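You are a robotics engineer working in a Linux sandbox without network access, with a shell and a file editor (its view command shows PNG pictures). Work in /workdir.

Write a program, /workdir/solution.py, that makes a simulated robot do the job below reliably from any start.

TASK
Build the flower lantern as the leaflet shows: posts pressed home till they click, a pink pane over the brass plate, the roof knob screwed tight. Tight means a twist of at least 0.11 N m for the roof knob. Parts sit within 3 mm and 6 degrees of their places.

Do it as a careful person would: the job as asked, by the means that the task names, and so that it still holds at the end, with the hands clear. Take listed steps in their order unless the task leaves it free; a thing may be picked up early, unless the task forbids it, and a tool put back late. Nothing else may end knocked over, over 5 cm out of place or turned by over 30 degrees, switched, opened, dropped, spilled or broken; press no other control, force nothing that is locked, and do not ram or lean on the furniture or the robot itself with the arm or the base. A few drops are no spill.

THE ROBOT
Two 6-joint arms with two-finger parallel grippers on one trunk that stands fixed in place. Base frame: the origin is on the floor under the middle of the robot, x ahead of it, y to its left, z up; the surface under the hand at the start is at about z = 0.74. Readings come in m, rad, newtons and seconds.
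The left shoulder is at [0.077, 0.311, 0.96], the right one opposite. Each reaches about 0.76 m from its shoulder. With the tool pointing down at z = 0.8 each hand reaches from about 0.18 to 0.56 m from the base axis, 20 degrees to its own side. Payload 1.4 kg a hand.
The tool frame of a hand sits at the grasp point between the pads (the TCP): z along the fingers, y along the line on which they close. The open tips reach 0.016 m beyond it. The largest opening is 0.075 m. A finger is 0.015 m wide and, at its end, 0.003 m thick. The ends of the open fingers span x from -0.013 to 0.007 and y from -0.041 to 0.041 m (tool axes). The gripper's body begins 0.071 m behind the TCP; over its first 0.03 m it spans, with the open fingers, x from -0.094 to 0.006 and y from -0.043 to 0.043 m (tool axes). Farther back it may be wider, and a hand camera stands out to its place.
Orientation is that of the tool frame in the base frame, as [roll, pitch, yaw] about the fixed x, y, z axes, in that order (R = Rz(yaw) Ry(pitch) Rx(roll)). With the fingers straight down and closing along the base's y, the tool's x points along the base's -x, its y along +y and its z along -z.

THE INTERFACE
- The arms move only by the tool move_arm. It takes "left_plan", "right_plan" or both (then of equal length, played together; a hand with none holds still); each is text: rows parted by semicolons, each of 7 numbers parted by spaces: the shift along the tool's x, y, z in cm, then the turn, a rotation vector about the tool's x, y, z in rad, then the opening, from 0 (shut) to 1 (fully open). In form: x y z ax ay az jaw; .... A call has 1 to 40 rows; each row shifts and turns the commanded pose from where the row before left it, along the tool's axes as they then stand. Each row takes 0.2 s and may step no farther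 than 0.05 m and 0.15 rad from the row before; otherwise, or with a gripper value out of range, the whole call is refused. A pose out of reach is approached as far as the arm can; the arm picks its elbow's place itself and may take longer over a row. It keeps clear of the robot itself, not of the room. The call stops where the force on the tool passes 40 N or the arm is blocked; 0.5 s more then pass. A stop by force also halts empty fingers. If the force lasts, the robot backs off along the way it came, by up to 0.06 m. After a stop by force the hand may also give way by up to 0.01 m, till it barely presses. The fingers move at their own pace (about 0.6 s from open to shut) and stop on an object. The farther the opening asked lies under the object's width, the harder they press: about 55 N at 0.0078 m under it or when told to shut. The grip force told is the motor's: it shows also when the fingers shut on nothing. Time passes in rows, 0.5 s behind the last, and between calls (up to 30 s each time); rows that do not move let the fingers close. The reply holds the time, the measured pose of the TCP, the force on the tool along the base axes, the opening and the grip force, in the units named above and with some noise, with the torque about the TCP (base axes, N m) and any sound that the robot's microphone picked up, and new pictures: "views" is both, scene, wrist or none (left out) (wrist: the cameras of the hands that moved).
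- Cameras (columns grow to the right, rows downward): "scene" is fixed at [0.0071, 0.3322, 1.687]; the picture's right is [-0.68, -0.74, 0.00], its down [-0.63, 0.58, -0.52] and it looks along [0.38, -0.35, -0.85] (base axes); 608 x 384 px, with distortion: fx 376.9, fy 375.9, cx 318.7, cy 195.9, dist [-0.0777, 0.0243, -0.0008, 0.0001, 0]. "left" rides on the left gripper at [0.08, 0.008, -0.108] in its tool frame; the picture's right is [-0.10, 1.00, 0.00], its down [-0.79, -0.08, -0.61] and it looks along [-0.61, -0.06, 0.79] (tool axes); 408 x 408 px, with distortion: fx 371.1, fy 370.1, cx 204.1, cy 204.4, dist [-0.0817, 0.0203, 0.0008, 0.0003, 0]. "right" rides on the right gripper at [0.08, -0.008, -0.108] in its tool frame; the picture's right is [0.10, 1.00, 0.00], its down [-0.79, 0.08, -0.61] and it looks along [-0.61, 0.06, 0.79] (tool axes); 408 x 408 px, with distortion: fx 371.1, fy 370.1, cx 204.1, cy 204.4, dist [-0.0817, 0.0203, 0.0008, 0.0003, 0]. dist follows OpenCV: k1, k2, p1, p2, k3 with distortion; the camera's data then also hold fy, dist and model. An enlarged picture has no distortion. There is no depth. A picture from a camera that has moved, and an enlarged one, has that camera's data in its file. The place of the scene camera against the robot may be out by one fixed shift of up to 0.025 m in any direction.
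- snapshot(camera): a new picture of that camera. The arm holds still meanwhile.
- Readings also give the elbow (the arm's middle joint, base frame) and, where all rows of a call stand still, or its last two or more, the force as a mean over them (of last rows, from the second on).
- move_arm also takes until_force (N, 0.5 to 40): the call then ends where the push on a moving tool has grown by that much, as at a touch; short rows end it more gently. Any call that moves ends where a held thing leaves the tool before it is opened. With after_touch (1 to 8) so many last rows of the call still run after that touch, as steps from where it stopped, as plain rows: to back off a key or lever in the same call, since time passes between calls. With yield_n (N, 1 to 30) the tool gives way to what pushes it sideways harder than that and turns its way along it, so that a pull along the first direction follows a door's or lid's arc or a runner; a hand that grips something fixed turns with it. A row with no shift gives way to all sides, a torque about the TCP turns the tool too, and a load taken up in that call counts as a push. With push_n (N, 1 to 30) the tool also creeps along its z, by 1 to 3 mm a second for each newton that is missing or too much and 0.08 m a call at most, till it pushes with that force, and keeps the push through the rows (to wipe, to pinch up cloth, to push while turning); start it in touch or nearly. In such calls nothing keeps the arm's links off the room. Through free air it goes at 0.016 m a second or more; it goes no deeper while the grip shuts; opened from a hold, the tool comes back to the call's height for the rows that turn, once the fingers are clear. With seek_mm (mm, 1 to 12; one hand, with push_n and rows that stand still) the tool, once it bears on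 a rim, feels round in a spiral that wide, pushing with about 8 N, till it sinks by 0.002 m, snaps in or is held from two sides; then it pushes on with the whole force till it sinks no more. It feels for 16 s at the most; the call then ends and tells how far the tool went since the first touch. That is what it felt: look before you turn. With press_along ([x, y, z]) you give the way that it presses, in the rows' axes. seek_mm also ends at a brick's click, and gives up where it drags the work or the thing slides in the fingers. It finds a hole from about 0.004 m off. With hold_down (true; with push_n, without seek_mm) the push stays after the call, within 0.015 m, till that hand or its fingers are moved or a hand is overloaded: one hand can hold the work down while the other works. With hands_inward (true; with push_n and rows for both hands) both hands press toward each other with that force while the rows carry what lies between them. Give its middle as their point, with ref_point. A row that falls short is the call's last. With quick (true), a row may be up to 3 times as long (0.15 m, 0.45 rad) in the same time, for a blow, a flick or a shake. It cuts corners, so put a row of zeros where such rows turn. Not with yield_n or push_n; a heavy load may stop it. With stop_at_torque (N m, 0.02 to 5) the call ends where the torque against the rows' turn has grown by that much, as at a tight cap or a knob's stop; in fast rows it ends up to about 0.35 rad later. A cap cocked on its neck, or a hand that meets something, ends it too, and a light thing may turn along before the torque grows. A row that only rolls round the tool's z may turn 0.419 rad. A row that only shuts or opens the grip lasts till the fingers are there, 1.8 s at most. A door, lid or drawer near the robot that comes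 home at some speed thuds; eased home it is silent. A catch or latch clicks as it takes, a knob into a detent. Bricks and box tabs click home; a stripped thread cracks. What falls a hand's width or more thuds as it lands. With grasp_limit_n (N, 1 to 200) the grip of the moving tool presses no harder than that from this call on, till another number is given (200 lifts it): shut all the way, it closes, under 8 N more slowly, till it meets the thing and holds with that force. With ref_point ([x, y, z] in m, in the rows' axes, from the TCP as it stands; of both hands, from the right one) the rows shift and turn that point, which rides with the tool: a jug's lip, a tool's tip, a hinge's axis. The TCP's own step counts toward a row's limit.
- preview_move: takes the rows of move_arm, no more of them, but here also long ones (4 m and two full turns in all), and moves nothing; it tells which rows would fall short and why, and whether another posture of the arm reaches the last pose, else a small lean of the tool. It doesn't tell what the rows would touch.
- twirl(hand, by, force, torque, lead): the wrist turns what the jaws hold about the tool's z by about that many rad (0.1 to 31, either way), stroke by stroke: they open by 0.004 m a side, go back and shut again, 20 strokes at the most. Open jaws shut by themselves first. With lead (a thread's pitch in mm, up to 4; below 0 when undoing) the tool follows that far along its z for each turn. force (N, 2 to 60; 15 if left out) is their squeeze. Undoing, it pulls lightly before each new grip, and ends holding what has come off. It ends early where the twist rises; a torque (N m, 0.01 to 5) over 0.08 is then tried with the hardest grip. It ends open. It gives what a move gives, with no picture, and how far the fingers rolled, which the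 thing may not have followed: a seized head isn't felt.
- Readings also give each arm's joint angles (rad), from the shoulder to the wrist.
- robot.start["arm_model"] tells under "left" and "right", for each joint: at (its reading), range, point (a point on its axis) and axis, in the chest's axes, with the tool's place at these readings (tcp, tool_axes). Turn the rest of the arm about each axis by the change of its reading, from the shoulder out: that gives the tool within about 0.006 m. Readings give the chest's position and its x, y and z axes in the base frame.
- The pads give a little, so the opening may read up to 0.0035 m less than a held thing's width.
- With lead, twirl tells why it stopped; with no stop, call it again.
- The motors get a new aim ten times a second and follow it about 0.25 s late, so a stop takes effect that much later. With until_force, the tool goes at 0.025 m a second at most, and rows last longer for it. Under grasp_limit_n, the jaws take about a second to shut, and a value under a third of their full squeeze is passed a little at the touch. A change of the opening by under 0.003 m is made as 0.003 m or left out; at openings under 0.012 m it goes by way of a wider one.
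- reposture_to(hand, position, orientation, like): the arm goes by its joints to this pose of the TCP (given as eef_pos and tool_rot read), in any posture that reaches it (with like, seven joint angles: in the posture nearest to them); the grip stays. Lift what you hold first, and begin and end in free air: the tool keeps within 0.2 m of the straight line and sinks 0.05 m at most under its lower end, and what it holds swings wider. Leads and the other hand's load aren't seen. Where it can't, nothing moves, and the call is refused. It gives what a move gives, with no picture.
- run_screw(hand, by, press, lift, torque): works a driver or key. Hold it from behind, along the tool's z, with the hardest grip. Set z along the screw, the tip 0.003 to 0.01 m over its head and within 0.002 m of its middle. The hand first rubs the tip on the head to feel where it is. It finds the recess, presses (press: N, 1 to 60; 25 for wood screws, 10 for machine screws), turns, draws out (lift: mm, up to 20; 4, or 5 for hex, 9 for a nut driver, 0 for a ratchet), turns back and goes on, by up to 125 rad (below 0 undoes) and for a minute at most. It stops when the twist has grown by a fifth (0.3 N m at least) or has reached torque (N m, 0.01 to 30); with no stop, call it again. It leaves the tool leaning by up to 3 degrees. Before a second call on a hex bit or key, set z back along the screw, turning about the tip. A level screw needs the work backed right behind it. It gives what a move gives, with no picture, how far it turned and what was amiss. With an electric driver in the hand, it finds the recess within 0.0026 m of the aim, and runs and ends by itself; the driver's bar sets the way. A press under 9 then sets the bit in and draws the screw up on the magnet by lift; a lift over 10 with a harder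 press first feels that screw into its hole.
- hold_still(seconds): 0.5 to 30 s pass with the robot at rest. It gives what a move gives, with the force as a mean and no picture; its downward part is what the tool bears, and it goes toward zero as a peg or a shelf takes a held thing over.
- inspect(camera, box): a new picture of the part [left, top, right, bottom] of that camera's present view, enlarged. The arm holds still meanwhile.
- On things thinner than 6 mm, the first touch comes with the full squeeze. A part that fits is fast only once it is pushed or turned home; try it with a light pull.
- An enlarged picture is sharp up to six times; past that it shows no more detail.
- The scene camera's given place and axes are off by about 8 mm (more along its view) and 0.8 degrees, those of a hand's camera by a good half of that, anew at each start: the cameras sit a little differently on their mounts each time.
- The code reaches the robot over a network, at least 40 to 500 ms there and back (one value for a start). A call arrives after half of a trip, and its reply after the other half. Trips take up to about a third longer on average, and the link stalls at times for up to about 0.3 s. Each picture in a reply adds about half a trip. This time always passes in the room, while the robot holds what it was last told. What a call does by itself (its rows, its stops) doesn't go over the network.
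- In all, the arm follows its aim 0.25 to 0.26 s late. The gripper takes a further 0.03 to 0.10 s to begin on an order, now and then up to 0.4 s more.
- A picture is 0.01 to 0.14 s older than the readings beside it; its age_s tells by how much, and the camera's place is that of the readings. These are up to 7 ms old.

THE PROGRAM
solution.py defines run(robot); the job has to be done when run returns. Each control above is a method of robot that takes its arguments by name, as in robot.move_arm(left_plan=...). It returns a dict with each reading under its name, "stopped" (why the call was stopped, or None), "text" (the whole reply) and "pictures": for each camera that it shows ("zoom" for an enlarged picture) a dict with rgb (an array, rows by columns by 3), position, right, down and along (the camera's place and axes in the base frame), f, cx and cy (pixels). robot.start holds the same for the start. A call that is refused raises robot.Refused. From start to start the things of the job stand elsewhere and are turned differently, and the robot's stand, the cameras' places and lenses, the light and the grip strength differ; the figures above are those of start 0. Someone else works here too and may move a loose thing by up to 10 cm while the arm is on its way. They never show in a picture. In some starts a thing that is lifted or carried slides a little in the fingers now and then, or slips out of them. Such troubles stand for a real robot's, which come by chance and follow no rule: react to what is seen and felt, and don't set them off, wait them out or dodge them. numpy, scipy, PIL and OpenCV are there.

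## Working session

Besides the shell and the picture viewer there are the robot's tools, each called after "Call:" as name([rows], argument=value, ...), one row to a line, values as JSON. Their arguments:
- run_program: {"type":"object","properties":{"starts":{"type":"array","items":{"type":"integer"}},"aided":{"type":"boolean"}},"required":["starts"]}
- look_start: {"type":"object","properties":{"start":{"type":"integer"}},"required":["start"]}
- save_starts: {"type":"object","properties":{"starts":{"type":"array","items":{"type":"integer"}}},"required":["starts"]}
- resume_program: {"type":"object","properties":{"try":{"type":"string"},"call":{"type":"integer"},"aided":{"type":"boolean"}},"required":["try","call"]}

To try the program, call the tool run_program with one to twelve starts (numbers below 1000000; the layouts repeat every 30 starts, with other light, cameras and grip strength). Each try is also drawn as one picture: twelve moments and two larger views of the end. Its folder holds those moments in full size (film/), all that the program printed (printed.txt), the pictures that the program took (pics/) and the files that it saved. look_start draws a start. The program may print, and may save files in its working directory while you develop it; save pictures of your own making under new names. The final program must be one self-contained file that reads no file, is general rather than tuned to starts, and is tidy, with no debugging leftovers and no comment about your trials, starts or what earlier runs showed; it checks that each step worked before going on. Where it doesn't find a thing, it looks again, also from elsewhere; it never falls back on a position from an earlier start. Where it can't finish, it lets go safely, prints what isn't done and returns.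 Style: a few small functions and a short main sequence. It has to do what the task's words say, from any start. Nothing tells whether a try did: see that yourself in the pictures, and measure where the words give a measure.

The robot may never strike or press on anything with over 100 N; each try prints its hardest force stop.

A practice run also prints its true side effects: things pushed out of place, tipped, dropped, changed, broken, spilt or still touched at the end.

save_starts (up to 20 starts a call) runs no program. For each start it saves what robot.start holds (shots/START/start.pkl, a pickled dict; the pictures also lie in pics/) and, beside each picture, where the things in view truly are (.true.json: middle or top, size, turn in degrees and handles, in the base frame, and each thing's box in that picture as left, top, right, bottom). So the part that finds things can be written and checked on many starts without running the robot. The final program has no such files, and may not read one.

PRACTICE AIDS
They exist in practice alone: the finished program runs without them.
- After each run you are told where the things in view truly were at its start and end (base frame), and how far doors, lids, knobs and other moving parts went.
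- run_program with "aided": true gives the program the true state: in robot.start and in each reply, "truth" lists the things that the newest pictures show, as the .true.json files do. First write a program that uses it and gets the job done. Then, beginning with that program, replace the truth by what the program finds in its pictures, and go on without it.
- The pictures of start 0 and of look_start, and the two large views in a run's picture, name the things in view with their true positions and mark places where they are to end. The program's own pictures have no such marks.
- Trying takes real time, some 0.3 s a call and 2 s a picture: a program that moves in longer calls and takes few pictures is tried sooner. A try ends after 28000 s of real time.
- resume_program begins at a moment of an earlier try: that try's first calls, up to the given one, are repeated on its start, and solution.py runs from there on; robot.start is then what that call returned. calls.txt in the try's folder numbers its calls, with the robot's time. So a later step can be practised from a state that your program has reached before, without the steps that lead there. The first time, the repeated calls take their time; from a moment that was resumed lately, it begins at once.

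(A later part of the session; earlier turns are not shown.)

```bash
cd /workdir/dev && cat build.py dbg.py tr.py x7.py sm lg; ls; ls ../runs | tail -20
```

```text
#!/usr/bin/env python3
"""build.py [extra files | python lines...]: src/*.py (+extras) -> solution.py"""
import sys,glob,ast
s=''.join(open(f).read() for f in sorted(glob.glob('/workdir/src/*.py')))+''.join(open('/workdir/dev/'+a).read() if a.endswith('.py') else a+'\n' for a in sys.argv[1:])
ast.parse(s); open('/workdir/solution.py','w').write(s)


import pickle, sys, time, os, traceback
np.set_printoptions(precision=1, suppress=True, linewidth=200)
_log = open('log.txt', 'w', buffering=1)
_G = dict(n=0, W=None, robot=None, pics=True)
def log(*a): print(*a, file=_log)
def f1(v): return ','.join(f'{x:.1f}' for x in np.ravel(v))
def sd(T): return f1(step_of(T) / spread(1, 1))
def truths(r):
    c = r['truth']; return c['things'] if isinstance(c, dict) else c
class Recorder:
    def __init__(self, robot):
        self.r, self.Refused, self.start, self.f, self.n = robot, robot.Refused, robot.start, open('rec.pkl', 'wb'), 0
        self.put('start', {}, robot.start); _G['robot'] = self; self.last = robot.start
    def put(self, name, kw, reply):
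        d = dict(reply); d['pictures'] = {c: {**p, 'rgb': cv2.imencode('.png', np.ascontiguousarray(p['rgb']), [16, 1])[1]} for c, p in (reply.get('pictures') or {}).items()}
        pickle.dump((name, kw, d), self.f); self.f.flush()
    def __getattr__(self, name):
        def call(**kw):
            reply = getattr(self.r, name)(**kw); self.put(name, kw, reply); self.n += 1; self.last = reply if 'time_s' in reply else self.last
            if reply.get('pictures'): self.lastpic = reply
            extra = [l for l in reply['text'].split('\n') if not l.startswith(('stops so far', 'time_s', 'left_', 'right_', 'chest', 'left joints', 'right joints', 'truth')) and name not in ('snapshot', 'inspect')]
            if extra or reply['stopped']: log(f'    c{self.n}', name, {k: v for k, v in kw.items() if 'plan' not in k and k != 'press_along'}, ' | '.join(extra)[:600 if name == 'twirl' else 200])
            return reply
        return call
def overlay(fit, view):
    im = (255 * (view.rgb[..., ::-1] / 255.) ** 0.7).astype(np.uint8).copy()
    for e in fit.edges:
        if e.view is not view: continue
        s = e.thing.shape
        a, b = (view.project(apply(e.thing.T, s.middle[e.index] + t * s.half[e.index])) for t in (-.5, .5))
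        for p, q, m in zip(a, b, e.miss):
            c = (0, 255, 0) if abs(m) < 1 else (0, 0, 255) if np.isfinite(m) else (255, 128, 0)
            cv2.line(im, tuple((p * 16).astype(int)), tuple((q * 16).astype(int)), c, 1, cv2.LINE_AA, 4)
    return im
def dump_state(W):
    allt = [W.board] + W.posts + W.panes + W.loose + W.arms
    ix = lambda t: None if t is None else allt.index(t)
    return dict(parts=[(None if p.local is None else p.local.copy(), ix(p.holder), (p.name, getattr(p, 'clicked', 0))) for p in allt], stand=W.stand.local,
                arms=[dict(state=a.calibration.state.copy(), P=a.calibration.P.copy(), mount=a.mount, jaw=a.jaw, held=ix(a.held), located=a.located, angles=a.angles, reading=a.reading, opening=a.opening) for a in W.arms])
def load_state(W, st):
    allt = [W.board] + W.posts + W.panes + W.loose + W.arms
    for p, (local, h, name) in zip(allt, st['parts']): p.local, p.holder, p.clicked = local, None if h is None else allt[h], name[1] is True
    for a, d in zip(W.arms, st['arms']):
        a.calibration.state, a.calibration.P = d['state'], d['P']; a.held = None if d['held'] is None else allt[d['held']]
        for k in ('mount', 'jaw', 'located', 'angles', 'reading', 'opening'): setattr(a, k, d[k])
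        a.shape = hand_shape(a.opening); a.errors = a.calibration.errors(a.angles, a.calibration.state)
_states = open('states.pkl', 'wb')
def checkpoint(W, tag):
    pickle.dump((_G['robot'].n, tag, dump_state(W)), _states); _states.flush()
def read_states(run):
    out = []
    with open(f'/workdir/runs/{run}/states.pkl', 'rb') as f:
        while True:
            try: out.append(pickle.load(f))
            except EOFError: return out
def resumed(robot, run, call):
    with open(f'/workdir/runs/{run}/rec.pkl', 'rb') as f: st = pickle.load(f)[2]
    st['pictures'] = {c: {**p, 'rgb': cv2.imdecode(p['rgb'], 1)} for c, p in st['pictures'].items()}
    now, robot.start = robot.start, st; robot.n = call
    robot.f.seek(0); robot.f.truncate()
    with open(f'/workdir/runs/{run}/rec.pkl', 'rb') as f:
        for i in range(call + 1):
            r = pickle.load(f)
            if 'left_opening' in r[2]: now = robot.last = r[2]
            pickle.dump(r if i == 0 else (r[0], r[1], {**r[2], 'pictures': {}}), robot.f)
    W = World(robot); load_state(W, [s for n, t, s in read_states(run) if n == call][-1])
    for a in W.arms: a.read(now)
    if W.base.holder is None: W.base.local = upright(*W.base.T[:2, 3], 0, yaw_of(W.base.T))
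    return W
_look = World.look
def look(self, arm, *a, **k):
    _G['W'] = self; checkpoint(self, 'look'); c = _G['robot'].n; fit = _look(self, arm, *a, **k); _G['n'] += 1
    who = sys._getframe(1).f_code.co_name
    views = list(dict.fromkeys([fit.view] + [e.view for e in fit.edges]))
    if _G['pics']:
        for i, v in enumerate(views): cv2.imwrite(f'n{c:04d}{"abcde"[i]}.jpg', overlay(fit, v))
    sup = lambda *t: '%d/%d' % fit.support(*t)
    log(f'  n{c:04d}', who, arm.side[0], 'board', sup(self.board), '' if fit.anchored else 'ADRIFT', sd(inv(fit.expected[0]) @ arm.local),
        *[f'| {p.name} {sup(p)} {sd(inv(e) @ p.local)}' for p, e in list(zip(fit.nodes, fit.expected))[1:]])
    return fit
World.look = look
_settle = World.settle
def settle(self, views, part, guesses):
    a = part.T; s = _settle(self, views, part, guesses)
    if not isinstance(part.holder, Arm) and len(views) == 1: log('  settled', part.name, f'{s:.2f}', sd(inv(a) @ part.T))
    return s
World.settle = settle
def traced(name, after=None, before=None):
    fn = globals()[name]
    def wrapper(*a, **k):
        if before: before(*a, **k)
        out = fn(*a, **k)
        if after: after(out, *a, **k)
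        return out
    globals()[name] = wrapper
def seat_err(part, seat): return sd(inv(part.nearest_turn(seat.T)) @ part.T)
def tilt_of(T): return np.arctan2(-T[2, 0], -T[2, 2]) / DEG
traced('next_move', lambda o, W, p, g, *a: log('  chose', o[0].side, '' if o[2] is g else 'REST', 'tilt', f1(tilt_of(o[1])), f1(o[1][:3, 3] / MM), 'headings', f1([heading(p.T @ o[1]) / DEG, heading(o[3] @ o[1]) / DEG])))
traced('put_in', lambda o, W, p, s, *a, **k: log('  FINAL', p.name, seat_err(p, s)), lambda W, p, *a, **k: (checkpoint(W, p.name), log('==', p.name, 'c', _G['robot'].n, 't', _G['robot'].last['time_s'])))
traced('align', lambda o, W, arm, s, h: log('  aligned', seat_err(arm.held, s), f1(arm.force)))
def _pd(o, arm, force, s, **k):
    if arm.held and _G.get('seat'): log('  pushed', force, seat_err(arm.held, _G['seat']), f1(arm.force))
traced('push_down', _pd)
traced('carry', None, lambda W, p, seat, *a, **k: _G.update(seat=seat))
traced('set_down', None, lambda W, arm, seat, *a, **k: _G.update(seat=seat))
traced('enter', lambda o, W, arm, s, *a: log('  entered', seat_err(arm.held, s), f1(arm.force)))
traced('sink', lambda o, W, arm, s: log('  sunk', seat_err(arm.held, s), f1(arm.force)))
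traced('pick', lambda o, W, arm, p, g, r: log('  picked', o, arm.opening, sd(inv(g) @ inv(p.local))))
traced('press_home', None, lambda W, p, seat: (_G.update(seat=seat), checkpoint(W, 'press')))
def _fh(W, arm, view): _G['fh'] = arm.held.local
def _fh2(o, W, arm, view):
    d = step_of(inv(_G['fh']) @ arm.held.local) / spread(1, 1)
    if np.abs(d).max() > .6: log('  SHIFTED', f1(d))
traced('follow_hold', _fh2, _fh)
traced('locate', lambda o, W, views, p, seats: log('  located', p.name, f'lead {o:.2f}', len(views), 'on', getattr(p.holder, 'name', None), f1(apply(p.T, p.centre) / MM), 'lean', f1(lean_of(p.T) / DEG), 'yaw', f1(yaw_of(p.T) / DEG)))
traced('showing', lambda o, W, v, t, p, *a: log('  showing', p.name, f'{o:.2f}'))
traced('find_again', None, lambda W, p, seats: log('  FIND', p.name, 'c', _G['robot'].n, repr(sys.exc_info()[1])))
traced('regrip', lambda o, W, arm, k, s: log('  gap', f1(o / MM), 'roof', f1(yaw_of(W.roof.local) / DEG), 'base', sd(W.base.T)))
traced('roll', lambda o, arm, k, a, *r, **kw: kw and log('  rolled', f1(a / DEG), o, arm.reply[arm.side + '_moment'], f1(arm.force)))
RESUME = None
def _wrap(name, fn):
    def step(W):
        log('#####', name, 'c', _G['robot'].n, 'cpu', round(time.process_time()), 'real', round(time.time() - _T0))
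        try: fn(W)
        except BaseException: log(traceback.format_exc()); raise
        checkpoint(W, name)
    return step
STEPS = {name: _wrap(name, fn) for name, fn in STEPS.items()}
_run, _T0 = run, time.time()
def run(robot):
    global World
    robot = Recorder(robot)
    if RESUME:
        W = resumed(robot, *RESUME[:2]); World = lambda robot: W
        for name in list(STEPS)[:RESUME[2]]: del STEPS[name]
    _run(robot); log('END c', robot.n, 'cpu', round(time.process_time()), 'real', round(time.time() - _T0))
#!/bin/bash
# sm RUN: short story of a run
/workdir/dev/lg $1 . 5000 220 | grep '####\|located\|FIND\|END\|FINAL\|  c[0-9]\|chose\|Trouble\|NoWay\|Error' | sed 's/; the commanded pose.*//; s/ move_arm//; s/ on None//; s/approached as far as the arm can//' | awk '/chose/{printf "[%s%s%s]",substr($2,1,1),$3=="REST"?"*":"",$3=="REST"?$5:$4; next} /FINAL/{printf " %s;",substr($2,1,4); next} /heard: snap/{printf "(snap)"; next} /####/{printf "\n#%s c%s ",$2,$(NF-4); next} {printf "\n%s",substr($0,1,150)}'; echo
#!/bin/bash
# lg RUN [from-pattern] [n lines]
f=$(ls -d /workdir/runs/$1*)/log.txt
sed -n "/${2:-.}/,\$p" $f | grep -v '^ *[~^]\|^  File\|^    [a-z][a-z_]*[( ]' | sed 's/-0\.0\b/0/g; s/\b0\.0\b/0/g; s/\b0\./\./g' | cut -c1-${4:-170} | head -${3:-80}
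__pycache__
all.sh
build.py
bumps.py
calls.py
common.py
dbg.py
ed.py
fake.py
kin.py
lay.py
lg
lib0.py
loc.pkl
models0.py
mont.py
moves.py
plot.py
resid.py
sm
sv.py
t1.py
t10.py
t11.py
t12.py
t13.py
t14.py
t15.py
t16.py
t17.py
t18.py
t19.py
t2.py
t20.py
t21.py
t22.py
t23.py
t24.py
t25.py
t26.py
t27.py
t28.py
t29.py
t3.py
t30.py
t31.py
t32.py
t33.py
t4.py
t5.py
t6.py
t7.py
t8.py
t9.py
tr.py
tru.py
x1.py
x10.py
x11.py
x12.py
x13.py
x14.py
x2.py
x3.py
x4.py
x5.py
x6.py
x7.py
x8.py
x9.py
033_start48
033_start49
033_start52
034_start70
034_start79
035_start61
035_start66
036_start100
036_start109
036_start60
036_start62
036_start63
036_start65
036_start72
036_start73
036_start74
036_start82
036_start87
036_start88
037_start73
```

```bash
cd /workdir/dev && for s in 62 100 109 65; do echo "=========== $s"; ./sm 036_start$s; cat ../runs/036_start$s/printed.txt | tail -5; done; cat common.py calls.py moves.py bumps.py mont.py
```

```text
=========== 62

#finding c0 
  located base lead .72 14 .1,0,11.8 lean .1 yaw 0
  located roof lead .48 14 -133.9,-349.0,30.7 lean 0 yaw 38.1
  located frame lead .69 14 -54.0,306.9,5.4 lean 0 yaw -37.4
  located candle lead 1.03 14 -177.0,51.0,22.0 lean .4 yaw 0
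  located cup lead .83 14 -31.2,128.1,10.0 lean .6 yaw 0
  located knob lead .76 14 -211.8,-195.7,5.8 lean .5 yaw 0
#cup c37 [l10.0] cup;[l10.0] cand;
#setting c101 [r40.0] roof;[r10.0] knob;[l10.0] base;
#posts c163 [l30.0] post;[r15.0](snap)[l20.0] post;[r15.0](snap)[l20.0](snap) post;[l10.0](snap) post;
#panes c365 [r20.0] pane;[r10.0] pane;[r10.0] pane;[r10.0] pane;
#frame c525 [l10.0]
<run_path>.Trouble: the frame did not go into its place[l8.0] fram;
END c 731 cpu 169 real 1778
Stopped, as the frame did not go into its place. Not done: frame and roof, knob.
=========== 100

#finding c0 
  located base lead .69 14 .1,0,11.8 lean .1 yaw 0
  located roof lead .42 14 -120.1,-172.8,31.1 lean 0 yaw -36.6
  located frame lead .81 14 -139.1,238.8,5.5 lean .7 yaw 1.1
  located candle lead .75 14 -25.3,242.8,21.9 lean .5 yaw 0
  located cup lead .81 14 -155.1,23.3,9.6 lean 1.5 yaw 0
  located knob lead .47 14 149.9,-87.7,6.2 lean 179.8 yaw -26.7
#cup c37 [r10.0] cup;[l20.0] cand;
#setting c88 [r10.0] base;[r*-140.0][r*-140.0][r*-140.0][r*140.0]
  FIND knob c 173 Lost('the knob is not where it was put')
  located knob lead .47 14 -30.9,191.7,13.9 lean 91.8 yaw 97.0[r*100.0][r0][r*-140.0][r*100.0][r0]
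  FIND knob c 221 Lost('the knob was not caught')
  located knob lead .36 14 -26.7,196.0,13.2 lean 179.7 yaw -108.7[r*-140.0][l*-40.0][r30.0] knob;
#posts c291 [l20.0](snap) post;[l10.0] post;[r15.0](snap)[l10.0] post;[r15.0](snap)[l10.0] post;[r15.0](snap)
#panes c474 [r10.0] pane;[r10.0]
  FIND base c 547 Lost('the base is not where it was')
  located base lead .17 8 -121.6,-5.1,11.7 lean .5 yaw -.6
  located base lead .16 13 -121.7,-5.1,11.6 lean .4 yaw -.7[r10.3]
  FIND base c 637 Lost('the base is not where it was')
  located base lead .25 8 -120.3,-4.6,12.5 lean 2.9 yaw -.1[r11.3]
  FIND base c 700 Lost('the base is not where it was')
  located base lead .08 8 -124.3,-2.1,12.1 lean 3.0 yaw 2.8
  located base lead .05 13 -123.9,-2.9,11.4 lean 2.7 yaw 2.5
<run_path>.Trouble: not found: base[r14.5]
    c733 {} stopped in row 2 (right hand): the force on the tool passed its limit at 48 N (the readings are from after the stop)
    c736 {} stopped in row 2 (right hand): the force on the tool passed its limit at 45 N (the readings are from after the stop)
    c739 {} stopped in row 2 (right hand): the force on the tool passed its limit at 44 N (the readings are from after the stop)
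    c758 {} stopped in row 2 (right hand): the force on the tool passed its limit at 43 N (the readings are from after the stop)
    c765 {} stopped in row 2 (right hand): the force on the tool passed its limit at 42 N (the readings are from after the stop) pane;
END c 787 cpu 394 real 2352
Looking round, as the knob was not caught.
Looking round, as the base is not where it was.
Looking round, as the base is not where it was.
Looking round, as the base is not where it was.
Stopped, as not found: base. Not done: panes, frame and roof, knob.
=========== 109

#finding c0 
  located base lead .73 14 .1,0,11.8 lean .1 yaw 0
  located roof lead .33 14 -121.1,-315.9,31.1 lean .1 yaw 13.3
  located frame lead .69 14 -123.1,363.2,5.4 lean .5 yaw -4.1
  located candle lead .49 14 20.0,415.8,10.1 lean 90.2 yaw 98.3
  located cup lead .83 14 -28.1,120.0,9.8 lean .6 yaw 0
  located knob lead .84 14 -130.2,38.1,13.8 lean .3 yaw 0
#cup c37 [r10.0] cup;[l50.0] cand;
#setting c108 [r10.0] knob;[r10.0] base;
#posts c142 [l30.0] post;[r15.0](snap)[l20.0] post;[r15.0](snap)[l20.0] post;[r15.0](snap)[l10.0] post;[r15.0](snap)
#panes c320 [r10.0] pane;[r10.0]
  FIND base c 402 Lost('the base is not where it was')
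  located base lead .12 7 -124.7,-46.6,11.7 lean .3 yaw -1.9
  located base lead .03 11 -124.2,-22.9,12.2 lean 1.9 yaw .1
<run_path>.Trouble: not found: base[r10.2]
  FIND pane c 434 Lost('the pane is not where it was put')
  located pane lead .20 14 161.4,-239.8,41.0 lean 1.1 yaw 8.2
  located pane lead .08 23 177.6,-245.0,41.0 lean 2.4 yaw 5.7
END c 488 cpu 350 real 1902
Looking round, as the base is not where it was.
Stopped, as not found: base. Not done: panes, frame and roof, knob.
Looking round, as the pane is not where it was put.
=========== 65

#finding c0 
  located base lead .71 14 .1,.1,11.9 lean .1 yaw 0
  located roof lead .36 14 -130.1,-312.0,31.2 lean .1 yaw 9.8
  located frame lead .71 14 -115.4,330.9,6.0 lean .7 yaw -37.0
  located candle lead .81 14 -153.0,-166.9,22.0 lean .4 yaw 0
  located cup lead .60 14 -95.0,176.1,9.8 lean .7 yaw 0
  located knob lead .73 14 120.0,-140.6,5.6 lean .7 yaw 0
#cup c37 [l20.0] cup;[r10.0] cand;
#setting c109 [r10.0] base;
#posts c128 [l40.0] post;[r15.0](snap)[l20.0] post;[r15.0](snap)[l20.0] post;[r15.0](snap)[l10.0](snap) post;
#panes c433 [r10.0] pane;[r10.0]
  FIND base c 531 Lost('the base is not where it was')
  located base lead .01 8 -126.5,-127.0,11.9 lean 1.6 yaw -.2
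  located base lead .01 14 50.8,-480.7,4.0 lean .3 yaw -47.7
<run_path>.Trouble: not found: base[r10.3]
    c568 {} stopped in row 2 (right hand): the force on the tool passed its limit at 41 N (the readings are from after the stop)[r10.0] pane;
END c 607 cpu 198 real 1824
Looking round, as the base is not where it was.
Stopped, as not found: base. Not done: panes, frame and roof, knob.
import sys,pickle,glob,json,time
sys.path.insert(0,'/workdir/dev')
for f in sorted(glob.glob('/workdir/src/*.py')): exec(compile(open(f).read(),f,'exec'))
from mont import mont
np.set_printoptions(precision=2,suppress=True,linewidth=200)
def campose(p):
    u,_,v=np.linalg.svd(np.c_[p['right'],p['down'],p['along']]); return pose(p['position'],u@v)
def load(run): return {n:(p,a) for n,p,a in pickle.load(open(f'/workdir/runs/{run}/log.pkl','rb'))}
def rectify(v,x0,x1,y0,y1,z=0,res=1.0):
    X,Y=np.meshgrid(np.arange(x1,x0,-res),np.arange(y1,y0,-res),indexing='ij')
    px=v.project(np.dstack([X,Y,np.full_like(X,z)])*MM)
    return (v.colours(px)*v.inside(px)[...,None]).astype(np.uint8)[...,::-1]
def gam(rgb): return (255*(np.asarray(rgb)/255.)**0.6).astype(np.uint8)
def draw(fit,view,k=2,things=None):
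    im=cv2.resize(gam(view.rgb)[...,::-1],None,fx=k,fy=k,interpolation=cv2.INTER_CUBIC).copy()
    for e in fit.edges:
        if e.view is not view: continue
        s=e.thing.shape
        a,b=(view.project(apply(e.thing.T,s.middle[e.index]+t*s.half[e.index])) for t in(-.5,.5))
        for p,q,m in zip(a,b,e.miss):
            c=(0,255,0) if abs(m)<1 else (0,0,255) if np.isfinite(m) else (255,128,0)
            cv2.line(im,tuple((((p+.5)*k-.5)*16).astype(int)),tuple((((q+.5)*k-.5)*16).astype(int)),c,1,cv2.LINE_AA,4)
    return im
def records(run):
    out=[]
    with open(glob.glob(f'/workdir/runs/{run}*/rec.pkl')[0],'rb') as f:
        while True:
            try: out.append(pickle.load(f))
            except Exception: return out
def unpack(d):
    d=dict(d); d['pictures']={c:{**p,'rgb':cv2.imdecode(p['rgb'],1)} for c,p in d['pictures'].items()}; return d
class Diverged(BaseException): pass
class Replay:
    class Refused(Exception): pass
    def __init__(self,run): self.rec=records(run); self.start=unpack(self.rec[0][2]); self.n=0
    def __getattr__(self,name):
        def call(**kw):
            self.n+=1
            if self.n>=len(self.rec) or self.rec[self.n][0]!=name: raise Diverged(self.n,name)
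            return unpack(self.rec[self.n][2])
        return call
import os
_src=open('/workdir/dev/dbg.py').read()
for _a,_b in (('def f1','def truths'),('def overlay','_states = open'),('def read_states','def resumed'),('def seat_err','def tilt_of')): exec(_src[_src.index(_a):_src.index(_b)])
def tilt_of(T): return np.arctan2(-T[2, 0], -T[2, 2]) / DEG
def offline(run, call=None):
    """World at a checkpoint of a run; the robot replays the calls that follow."""
    run=os.path.basename(glob.glob(f'/workdir/runs/{run}*')[0])
    R=Replay(run); n,tag,st=[s for s in read_states(run) if call is None or s[0]<=call][-1]
    W=World(R); load_state(W,st); R.n=n
    for a in W.arms: a.read([r[2] for r in R.rec[:n+1] if 'left_opening' in r[2]][-1])
    return W,R
from common import *
rec=records(sys.argv[1]); a,b=int(sys.argv[2]),int(sys.argv[3])
for i,(n,kw,d) in enumerate(rec):
    if a<=i<=b and n not in('snapshot','inspect'):
        side=[s for s in('left','right') if s+'_plan' in kw or kw.get('hand')==s][0]; plan=kw.get(side+'_plan','')
        rows=np.array([[float(x) for x in r.split()] for r in plan.split(';')]) if plan else np.zeros((1,7))
        print(i,n[:4],side[0],len(rows),rows[:,:3].sum(0)*10,round(rows[-1,6],2),{k:v for k,v in kw.items() if 'plan' not in k and k!='press_along'} or '','->',np.array(d[side+'_eef_pos'])*1e3,np.array(d[side+'_wrist_force']),d[side+'_opening'],d['stopped'] or '', d['text'] if len(sys.argv)>4 else '')
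"""moves.py RUN...: loose things that changed place while no hand was holding them"""
from common import *
def tr(r):
    c=r.get('truth'); return [] if not c else c['things'] if isinstance(c,dict) else c
for run in sys.argv[1:]:
    rec=records(run); last={}; touched={}; out=[]
    for n,(name,kw,r) in enumerate(rec):
        if 'left_opening' in r: hands=[(np.array(r[s+'_eef_pos']),r[s+'_finger_force']) for s in('left','right')]
        for k,(c,m) in last.items():
            if any(np.linalg.norm(h-c)<.075 and f>5 for h,f in hands): touched[k]=True
        if name not in('snapshot','start'): continue
        for t in tr(r):
            k=t['name'].split()[-1]; c=np.array(t['centre'])
            if k in('post','pane','board'): continue
            if k in last and not touched.get(k) and np.linalg.norm(c-last[k][0])>.006: out.append(f"{k} c{last[k][1]}-{n} by {f1((c-last[k][0])/MM)} tilt {t['tilt']}")
            last[k]=(c,n); touched[k]=any(np.linalg.norm(h-c)<.075 and f>5 for h,f in hands)
    print(run[-3:],'; '.join(out[:7]).replace('.0',''))
"""bumps.py RUN...: moves that did not end where they were sent"""
from common import *
def P(d,s): return pose(d[s+'_eef_pos'],Rotation.from_euler('xyz',d[s+'_tool_rot']).as_matrix())
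for run in sys.argv[1:]:
    rec=records(run); last=rec[0][2]; out=[]
    for n,(name,kw,d) in enumerate(rec):
        if name=='move_arm' and 'left_opening' in d:
            s='left' if 'left_plan' in kw else 'right'; T=P(last,s)
            for r in kw[s+'_plan'].split(';'): T=T@nudge(np.array([float(x) for x in r.split()])[:6]*[.01,.01,.01,1,1,1])
            e=step_of(inv(T)@P(d,s)); mom=np.linalg.norm(d[s+'_moment'])
            if len(kw)==1 and (np.linalg.norm(e[:3])>.007 or np.linalg.norm(e[3:])>2.5*DEG or mom>.9 or d['stopped']): out.append(f"c{n}{s[0]} {np.linalg.norm(e[:3])/MM:.0f}mm {np.linalg.norm(e[3:])/DEG:.0f}d F{np.linalg.norm(d[s+'_wrist_force']):.0f} M{mom:.1f}"+' STOP'*bool(d['stopped'])+' REACH'*('out of reach' in d['text']))
        if 'left_opening' in d: last=d
    print(run[-3:],len(out),'; '.join(out[:8]))
#!/usr/bin/env python3
import sys,cv2,numpy as np,os
def mont(ims,out,cols=3,size=None):
    if size: ims=[cv2.resize(i,(size,int(size*i.shape[0]/i.shape[1])),interpolation=cv2.INTER_AREA if size<i.shape[1] else cv2.INTER_CUBIC) for i in ims]
    h=max(i.shape[0] for i in ims);w=max(i.shape[1] for i in ims)
    ims=[cv2.copyMakeBorder(i,0,h-i.shape[0],0,w-i.shape[1],0) for i in ims]
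    while len(ims)%cols: ims.append(np.zeros_like(ims[0]))
    cv2.imwrite(out,np.vstack([np.hstack(ims[i:i+cols]) for i in range(0,len(ims),cols)]))
if __name__=='__main__':
    ims=[]
    for f in sys.argv[4:]:
        i=cv2.imread(f); cv2.putText(i,os.path.basename(f)[:-4],(3,12),0,0.45,(0,255,255),1); ims.append(i)
    mont(ims,'/workdir/v/'+sys.argv[1]+'.png',int(sys.argv[2]),int(sys.argv[3]))
```

```bash
cd /workdir/dev && ./lg 036_start62 '##### frame' 110 200
```

```text
##### frame and roof c 525 cpu 151 real 1508
== frame c 525 t 671.4
  chose left  tilt 10.0 -46.4,-1.6,19.0 headings 52.6,-.2
  n0527 pick l board 54/54  .8,-.4,.1,.1,.1,0
  settled frame .91 -.2,-.1,.2,0,.2,.2
  n0532 pick l board 39/39  .6,-.5,.4,0,.1,-.1 | frame 114/129 1.2,.4,-.1,.1,-.1,0
  picked True .028 -1.1,.1,-.3,-.1,0,-.1
  n0536 watch l board 150/150  .3,.3,0,0,.1,.1 | base 2/2 -.2,-.1,0,0,0,-.2 | frame 109/129 0,0,0,0,0,0
  n0539 watch l board 144/150  -.5,.9,.5,-.2,0,0 | base 2/2 -.3,-.5,0,0,0,-.3 | frame 144/177 0,0,.1,0,-.1,0
  n0549 watch l board 148/148  1.0,.2,.6,-.1,.2,.1 | base 3/3 -.1,-.4,0,0,0,-.5 | frame 132/176 0,0,.1,0,-.1,0
  n0552 watch l board 152/152  -.1,-.2,.2,0,0,0 | base 2/2 0,.1,0,0,0,.2 | frame 129/177 0,0,0,0,0,0
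  aligned .3,-.4,11.3,.2,0,.1 -2.6,3.6,-1.7
  pushed 5 .4,-.2,6.1,.1,-.1,.1 5.0,-6.2,5.5
  n0555 watch l board 147/147  -.2,.3,-.1,-.1,-.1,0 | base 2/2 .1,.1,0,0,0,-.1 | frame 95/129 0,0,0,0,0,0
  n0560 watch l board 148/148  .6,.1,.1,-.1,.1,.1 | base 2/2 .1,-.3,0,0,0,-.1 | frame 106/176 .1,0,0,0,0,0
  aligned -.1,0,9.9,-.5,.2,0 -6.4,6.9,-2.8
  pushed 5 .1,0,8.2,-.6,.1,0 .9,-3.1,3.9
  SHIFTED .6,.7,-.7,.9,-.1,.1
  n0563 watch l board 145/145  .1,0,-.1,0,0,0 | base 2/2 -.1,-.1,0,0,0,-.1 | frame 94/128 .1,0,0,0,0,0
  n0573 watch l board 147/147  .9,-.4,.3,0,.1,.2 | base 2/2 0,-.1,0,0,0,-.1 | frame 131/175 0,.1,0,.1,0,.1
  n0578 watch l board 148/148  0,.3,.3,-.1,0,0 | base 2/2 0,-.3,0,0,0,-.2 | frame 129/175 0,0,0,0,0,0
  n0581 watch l board 148/148  -.2,.4,.1,-.1,0,0 | base 2/2 -.1,0,0,0,0,.1 | frame 125/175 0,0,0,0,-.1,0
  aligned -.8,.1,10.6,0,.2,0 -4.2,6.0,-2.5
  pushed 5 -1.5,.4,6.5,0,-.1,.3 2.1,-2.9,3.8
  n0584 watch l board 145/145  .3,0,.1,0,0,.1 | base 3/3 0,0,0,0,0,-.1 | frame 90/128 0,0,0,0,0,0
  n0589 watch l board 147/147  -.6,1.0,.5,-.1,0,-.1 | base 1/2 .1,-.1,0,0,0,.1 | frame 126/175 0,0,0,0,-.1,0
  n0596 watch l board 148/148  0,.3,.2,0,0,0 | base 1/2 .1,-.3,0,0,0,-.3 | frame 124/175 0,0,0,.1,0,0
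  n0607 watch l board 148/148  0,.9,.7,-.1,.1,0 | base 1/2 0,-.4,0,0,0,-.4 | frame 126/175 0,0,0,.1,0,0
  n0618 watch l board 147/147  .3,0,0,0,0,0 | base 0/2 .2,.3,0,0,0,.3 | frame 128/175 0,0,0,.1,0,0
  aligned -.4,-.6,11.6,0,.2,-.3 -4.7,6.4,-2.3
  pushed 5 -.5,-.6,7.8,-.1,-.1,-.3 4.1,-5.4,6.7
  n0621 watch l board 144/144  0,.1,-.2,0,0,0 | base 1/2 -.2,-.1,0,0,0,-.2 | frame 99/128 0,0,0,0,0,0
  n0630 watch l board 147/147  .2,.2,.2,-.1,0,.1 | base 0/2 .2,.1,0,0,0,.1 | frame 133/176 .1,0,.1,0,-.1,0
  aligned .1,-.1,11.2,.2,-.1,-.4 -5.7,6.3,-2.2
  pushed 5 -.6,-.7,6.5,.1,-.2,.1 4.2,-3.6,4.9
  n0633 watch l board 145/145  -.4,.6,0,-.1,0,0 | base 1/2 0,0,0,0,0,.1 | frame 96/129 0,0,0,0,0,0
  n0637 watch l board 146/146  -.1,.4,.4,-.1,.1,-.1 | base 0/2 -.2,0,0,0,0,-.1 | frame 130/174 .1,0,0,0,0,0
  n0648 watch l board 148/148  .5,.2,.4,0,.1,0 | base 1/2 .1,-.2,0,0,0,-.2 | frame 121/175 0,0,.1,.1,0,0
  n0652 watch l board 145/145  -.1,.3,.4,-.1,0,0 | base 1/2 .1,0,0,0,0,0 | frame 135/175 0,.1,0,0,0,0
  aligned -.1,-.1,9.8,0,.1,.1 2.2,-3.1,0
  pushed 5 .1,-.2,7.5,.4,-.3,.1 4.1,-6.0,6.8
  n0655 watch l board 144/144  -.1,.1,-.2,0,0,0 | base 0/2 -.4,-.3,0,0,0,-.4 | frame 100/128 0,0,0,0,0,0
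  n0667 watch l board 146/146  0,.2,-.1,0,0,.1 | base 0/2 .3,.2,0,0,0,.3 | frame 131/176 0,0,.1,0,-.1,0
  n0671 watch l board 145/145  .8,-.5,-.1,0,.1,.1 | base 1/2 0,.4,0,0,0,.3 | frame 140/176 .1,0,.1,0,-.1,0
  n0677 watch l board 147/147  .5,-.3,.3,0,0,.2 | base 1/2 .3,-.1,0,0,0,0 | frame 128/176 0,0,.1,0,-.1,0
  n0687 watch l board 146/146  .7,0,.2,0,.1,.1 | base 2/2 -.4,0,0,0,0,-.2 | frame 120/175 0,0,.1,0,-.1,0
  aligned -.6,.3,9.1,-.1,0,.1 6.9,-9.3,1.8
  pushed 5 .1,.3,7.3,.1,-.4,.1 -1.0,.2,3.5
  n0690 watch l board 144/144  -.4,.1,-.3,0,-.1,0 | base 1/2 -.7,-.3,0,0,0,-.4 | frame 103/128 0,0,0,0,0,0
  n0700 watch l board 146/146  -.3,.3,.6,-.1,0,0 | base 0/2 .3,-.2,0,0,0,.1 | frame 130/176 0,0,.1,0,-.1,0
  n0707 watch l board 146/146  -.3,.5,.8,-.1,0,0 | base 1/2 -.3,.2,0,0,0,0 | frame 137/175 0,0,.1,0,-.1,0
  n0713 watch l board 146/146  .3,0,.2,0,.1,0 | base 2/2 -.3,.4,0,0,0,.2 | frame 130/175 0,0,.1,0,-.1,0
  aligned -.1,.4,10.4,0,-.1,-.2 -2.2,2.8,-1.8
  pushed 5 .4,-.5,7.9,-.1,-.4,-.3 4.5,-5.4,5.1
  n0716 watch l board 146/146  -.2,.5,.1,-.1,0,-.1 | base 2/2 -.3,.3,0,0,0,0 | frame 105/128 0,0,0,0,0,0
Traceback (most recent call last):
<run_path>.Trouble: the frame did not go into its place

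== frame c 719 t 849.4
  chose left  tilt 8.0 -46.6,-.6,20.0 headings -2.3,0
  n0721 watch l board 76/87  0,-.1,-.3,0,0,0 | base 0/0 0,0,0,0,0,0 | frame 88/124 -.1,0,-.1,.2,.1,0
  pushed 5 .8,-.4,-1.5,.1,0,-.1 -3.1,1.3,7.1
  sunk .8,-.4,-1.5,.1,0,-.1 -3.1,1.3,7.1
  n0728 release l board 103/106  .2,0,.3,-.1,0,0 | base 0/0 0,0,0,0,0,0
  settled frame .82 .9,-1.1,.9,-.4,.2,-.1
  FINAL frame 1.9,-.9,0,0,0,-.2
END c 731 cpu 169 real 1778
```

```bash
cd /workdir/dev && ./mont.py a 3 500 ../runs/036_start62/n0536a.jpg ../runs/036_start62/n0552{a,b,c}.jpg ../runs/036_start62/n0555a.jpg ../runs/036_start62/n0716a.jpg; ls ../runs/036_start62 | grep -v jpg; ./lg 036_start62 '##### panes' 70 200 | grep 'FINAL\|sunk\|release'
```

```text
calls.txt
film
film.png
log.txt
pics
printed.txt
rec.pkl
solution.py
states.pkl
  sunk -.1,-.4,-.8,-.1,-.1,-.4 -1.8,-1.6,5.5
  n0404 release r board 285/289  -.6,.3,.4,0,.1,-.1 | base 56/79 -.1,-.1,0,0,0,.1
  FINAL pane .1,-.3,0,0,0,-.4
  sunk .3,0,-.3,-.1,.2,-.1 2.2,.1,6.6
  n0447 release r board 193/193  -.1,-.4,.4,0,.1,.1 | base 25/75 0,.1,0,0,0,0
  FINAL pane .2,.1,0,0,0,.1
  sunk 0,0,-.1,0,.3,.2 .1,.3,6.5
  n0483 release r board 103/107  -.3,.4,.2,-.1,0,-.2 | base 40/63 .1,-.4,0,0,0,0
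  FINAL pane .8,-.1,0,0,0,.2[ WARN:0@0.014] global loadsave.cpp:275 findDecoder imread_('../runs/036_start62/n0552c.jpg'): can't open/read file: check file path/integrity
Traceback (most recent call last):
  File "/workdir/dev/./mont.py", line 13, in <module>
    mont(ims,'/workdir/v/'+sys.argv[1]+'.png',int(sys.argv[2]),int(sys.argv[3]))
    ~~~~^^^^^^^^^^^^^^^^^^^^^^^^^^^^^^^^^^^^^^^^^^^^^^^^^^^^^^^^^^^^^^^^^^^^^^^^
  File "/workdir/dev/./mont.py", line 4, in mont
    if size: ims=[cv2.resize(i,(size,int(size*i.shape[0]/i.shape[1])),interpolation=cv2.INTER_AREA if size<i.shape[1] else cv2.INTER_CUBIC) for i in ims]
                                              ^^^^^^^
AttributeError: 'NoneType' object has no attribute 'shape'
```

View /workdir/v/a.png

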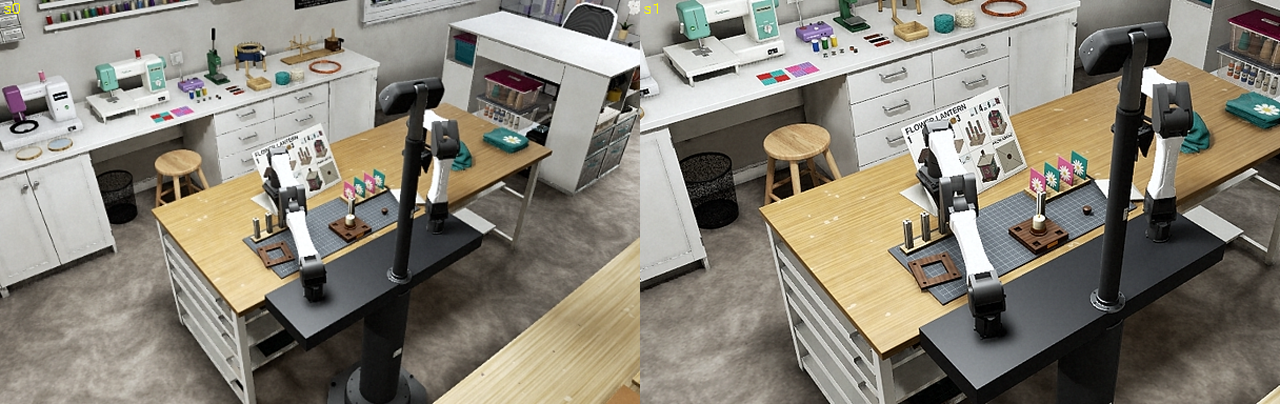

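```bash
cd /workdir/dev && ./mont.py a 3 500 ../runs/036_start62/n0536a.jpg ../runs/036_start62/n0552{a,b}.jpg ../runs/036_start62/n0555a.jpg ../runs/036_start62/n0713{a,b}.jpg
```

```text
(no output)
```

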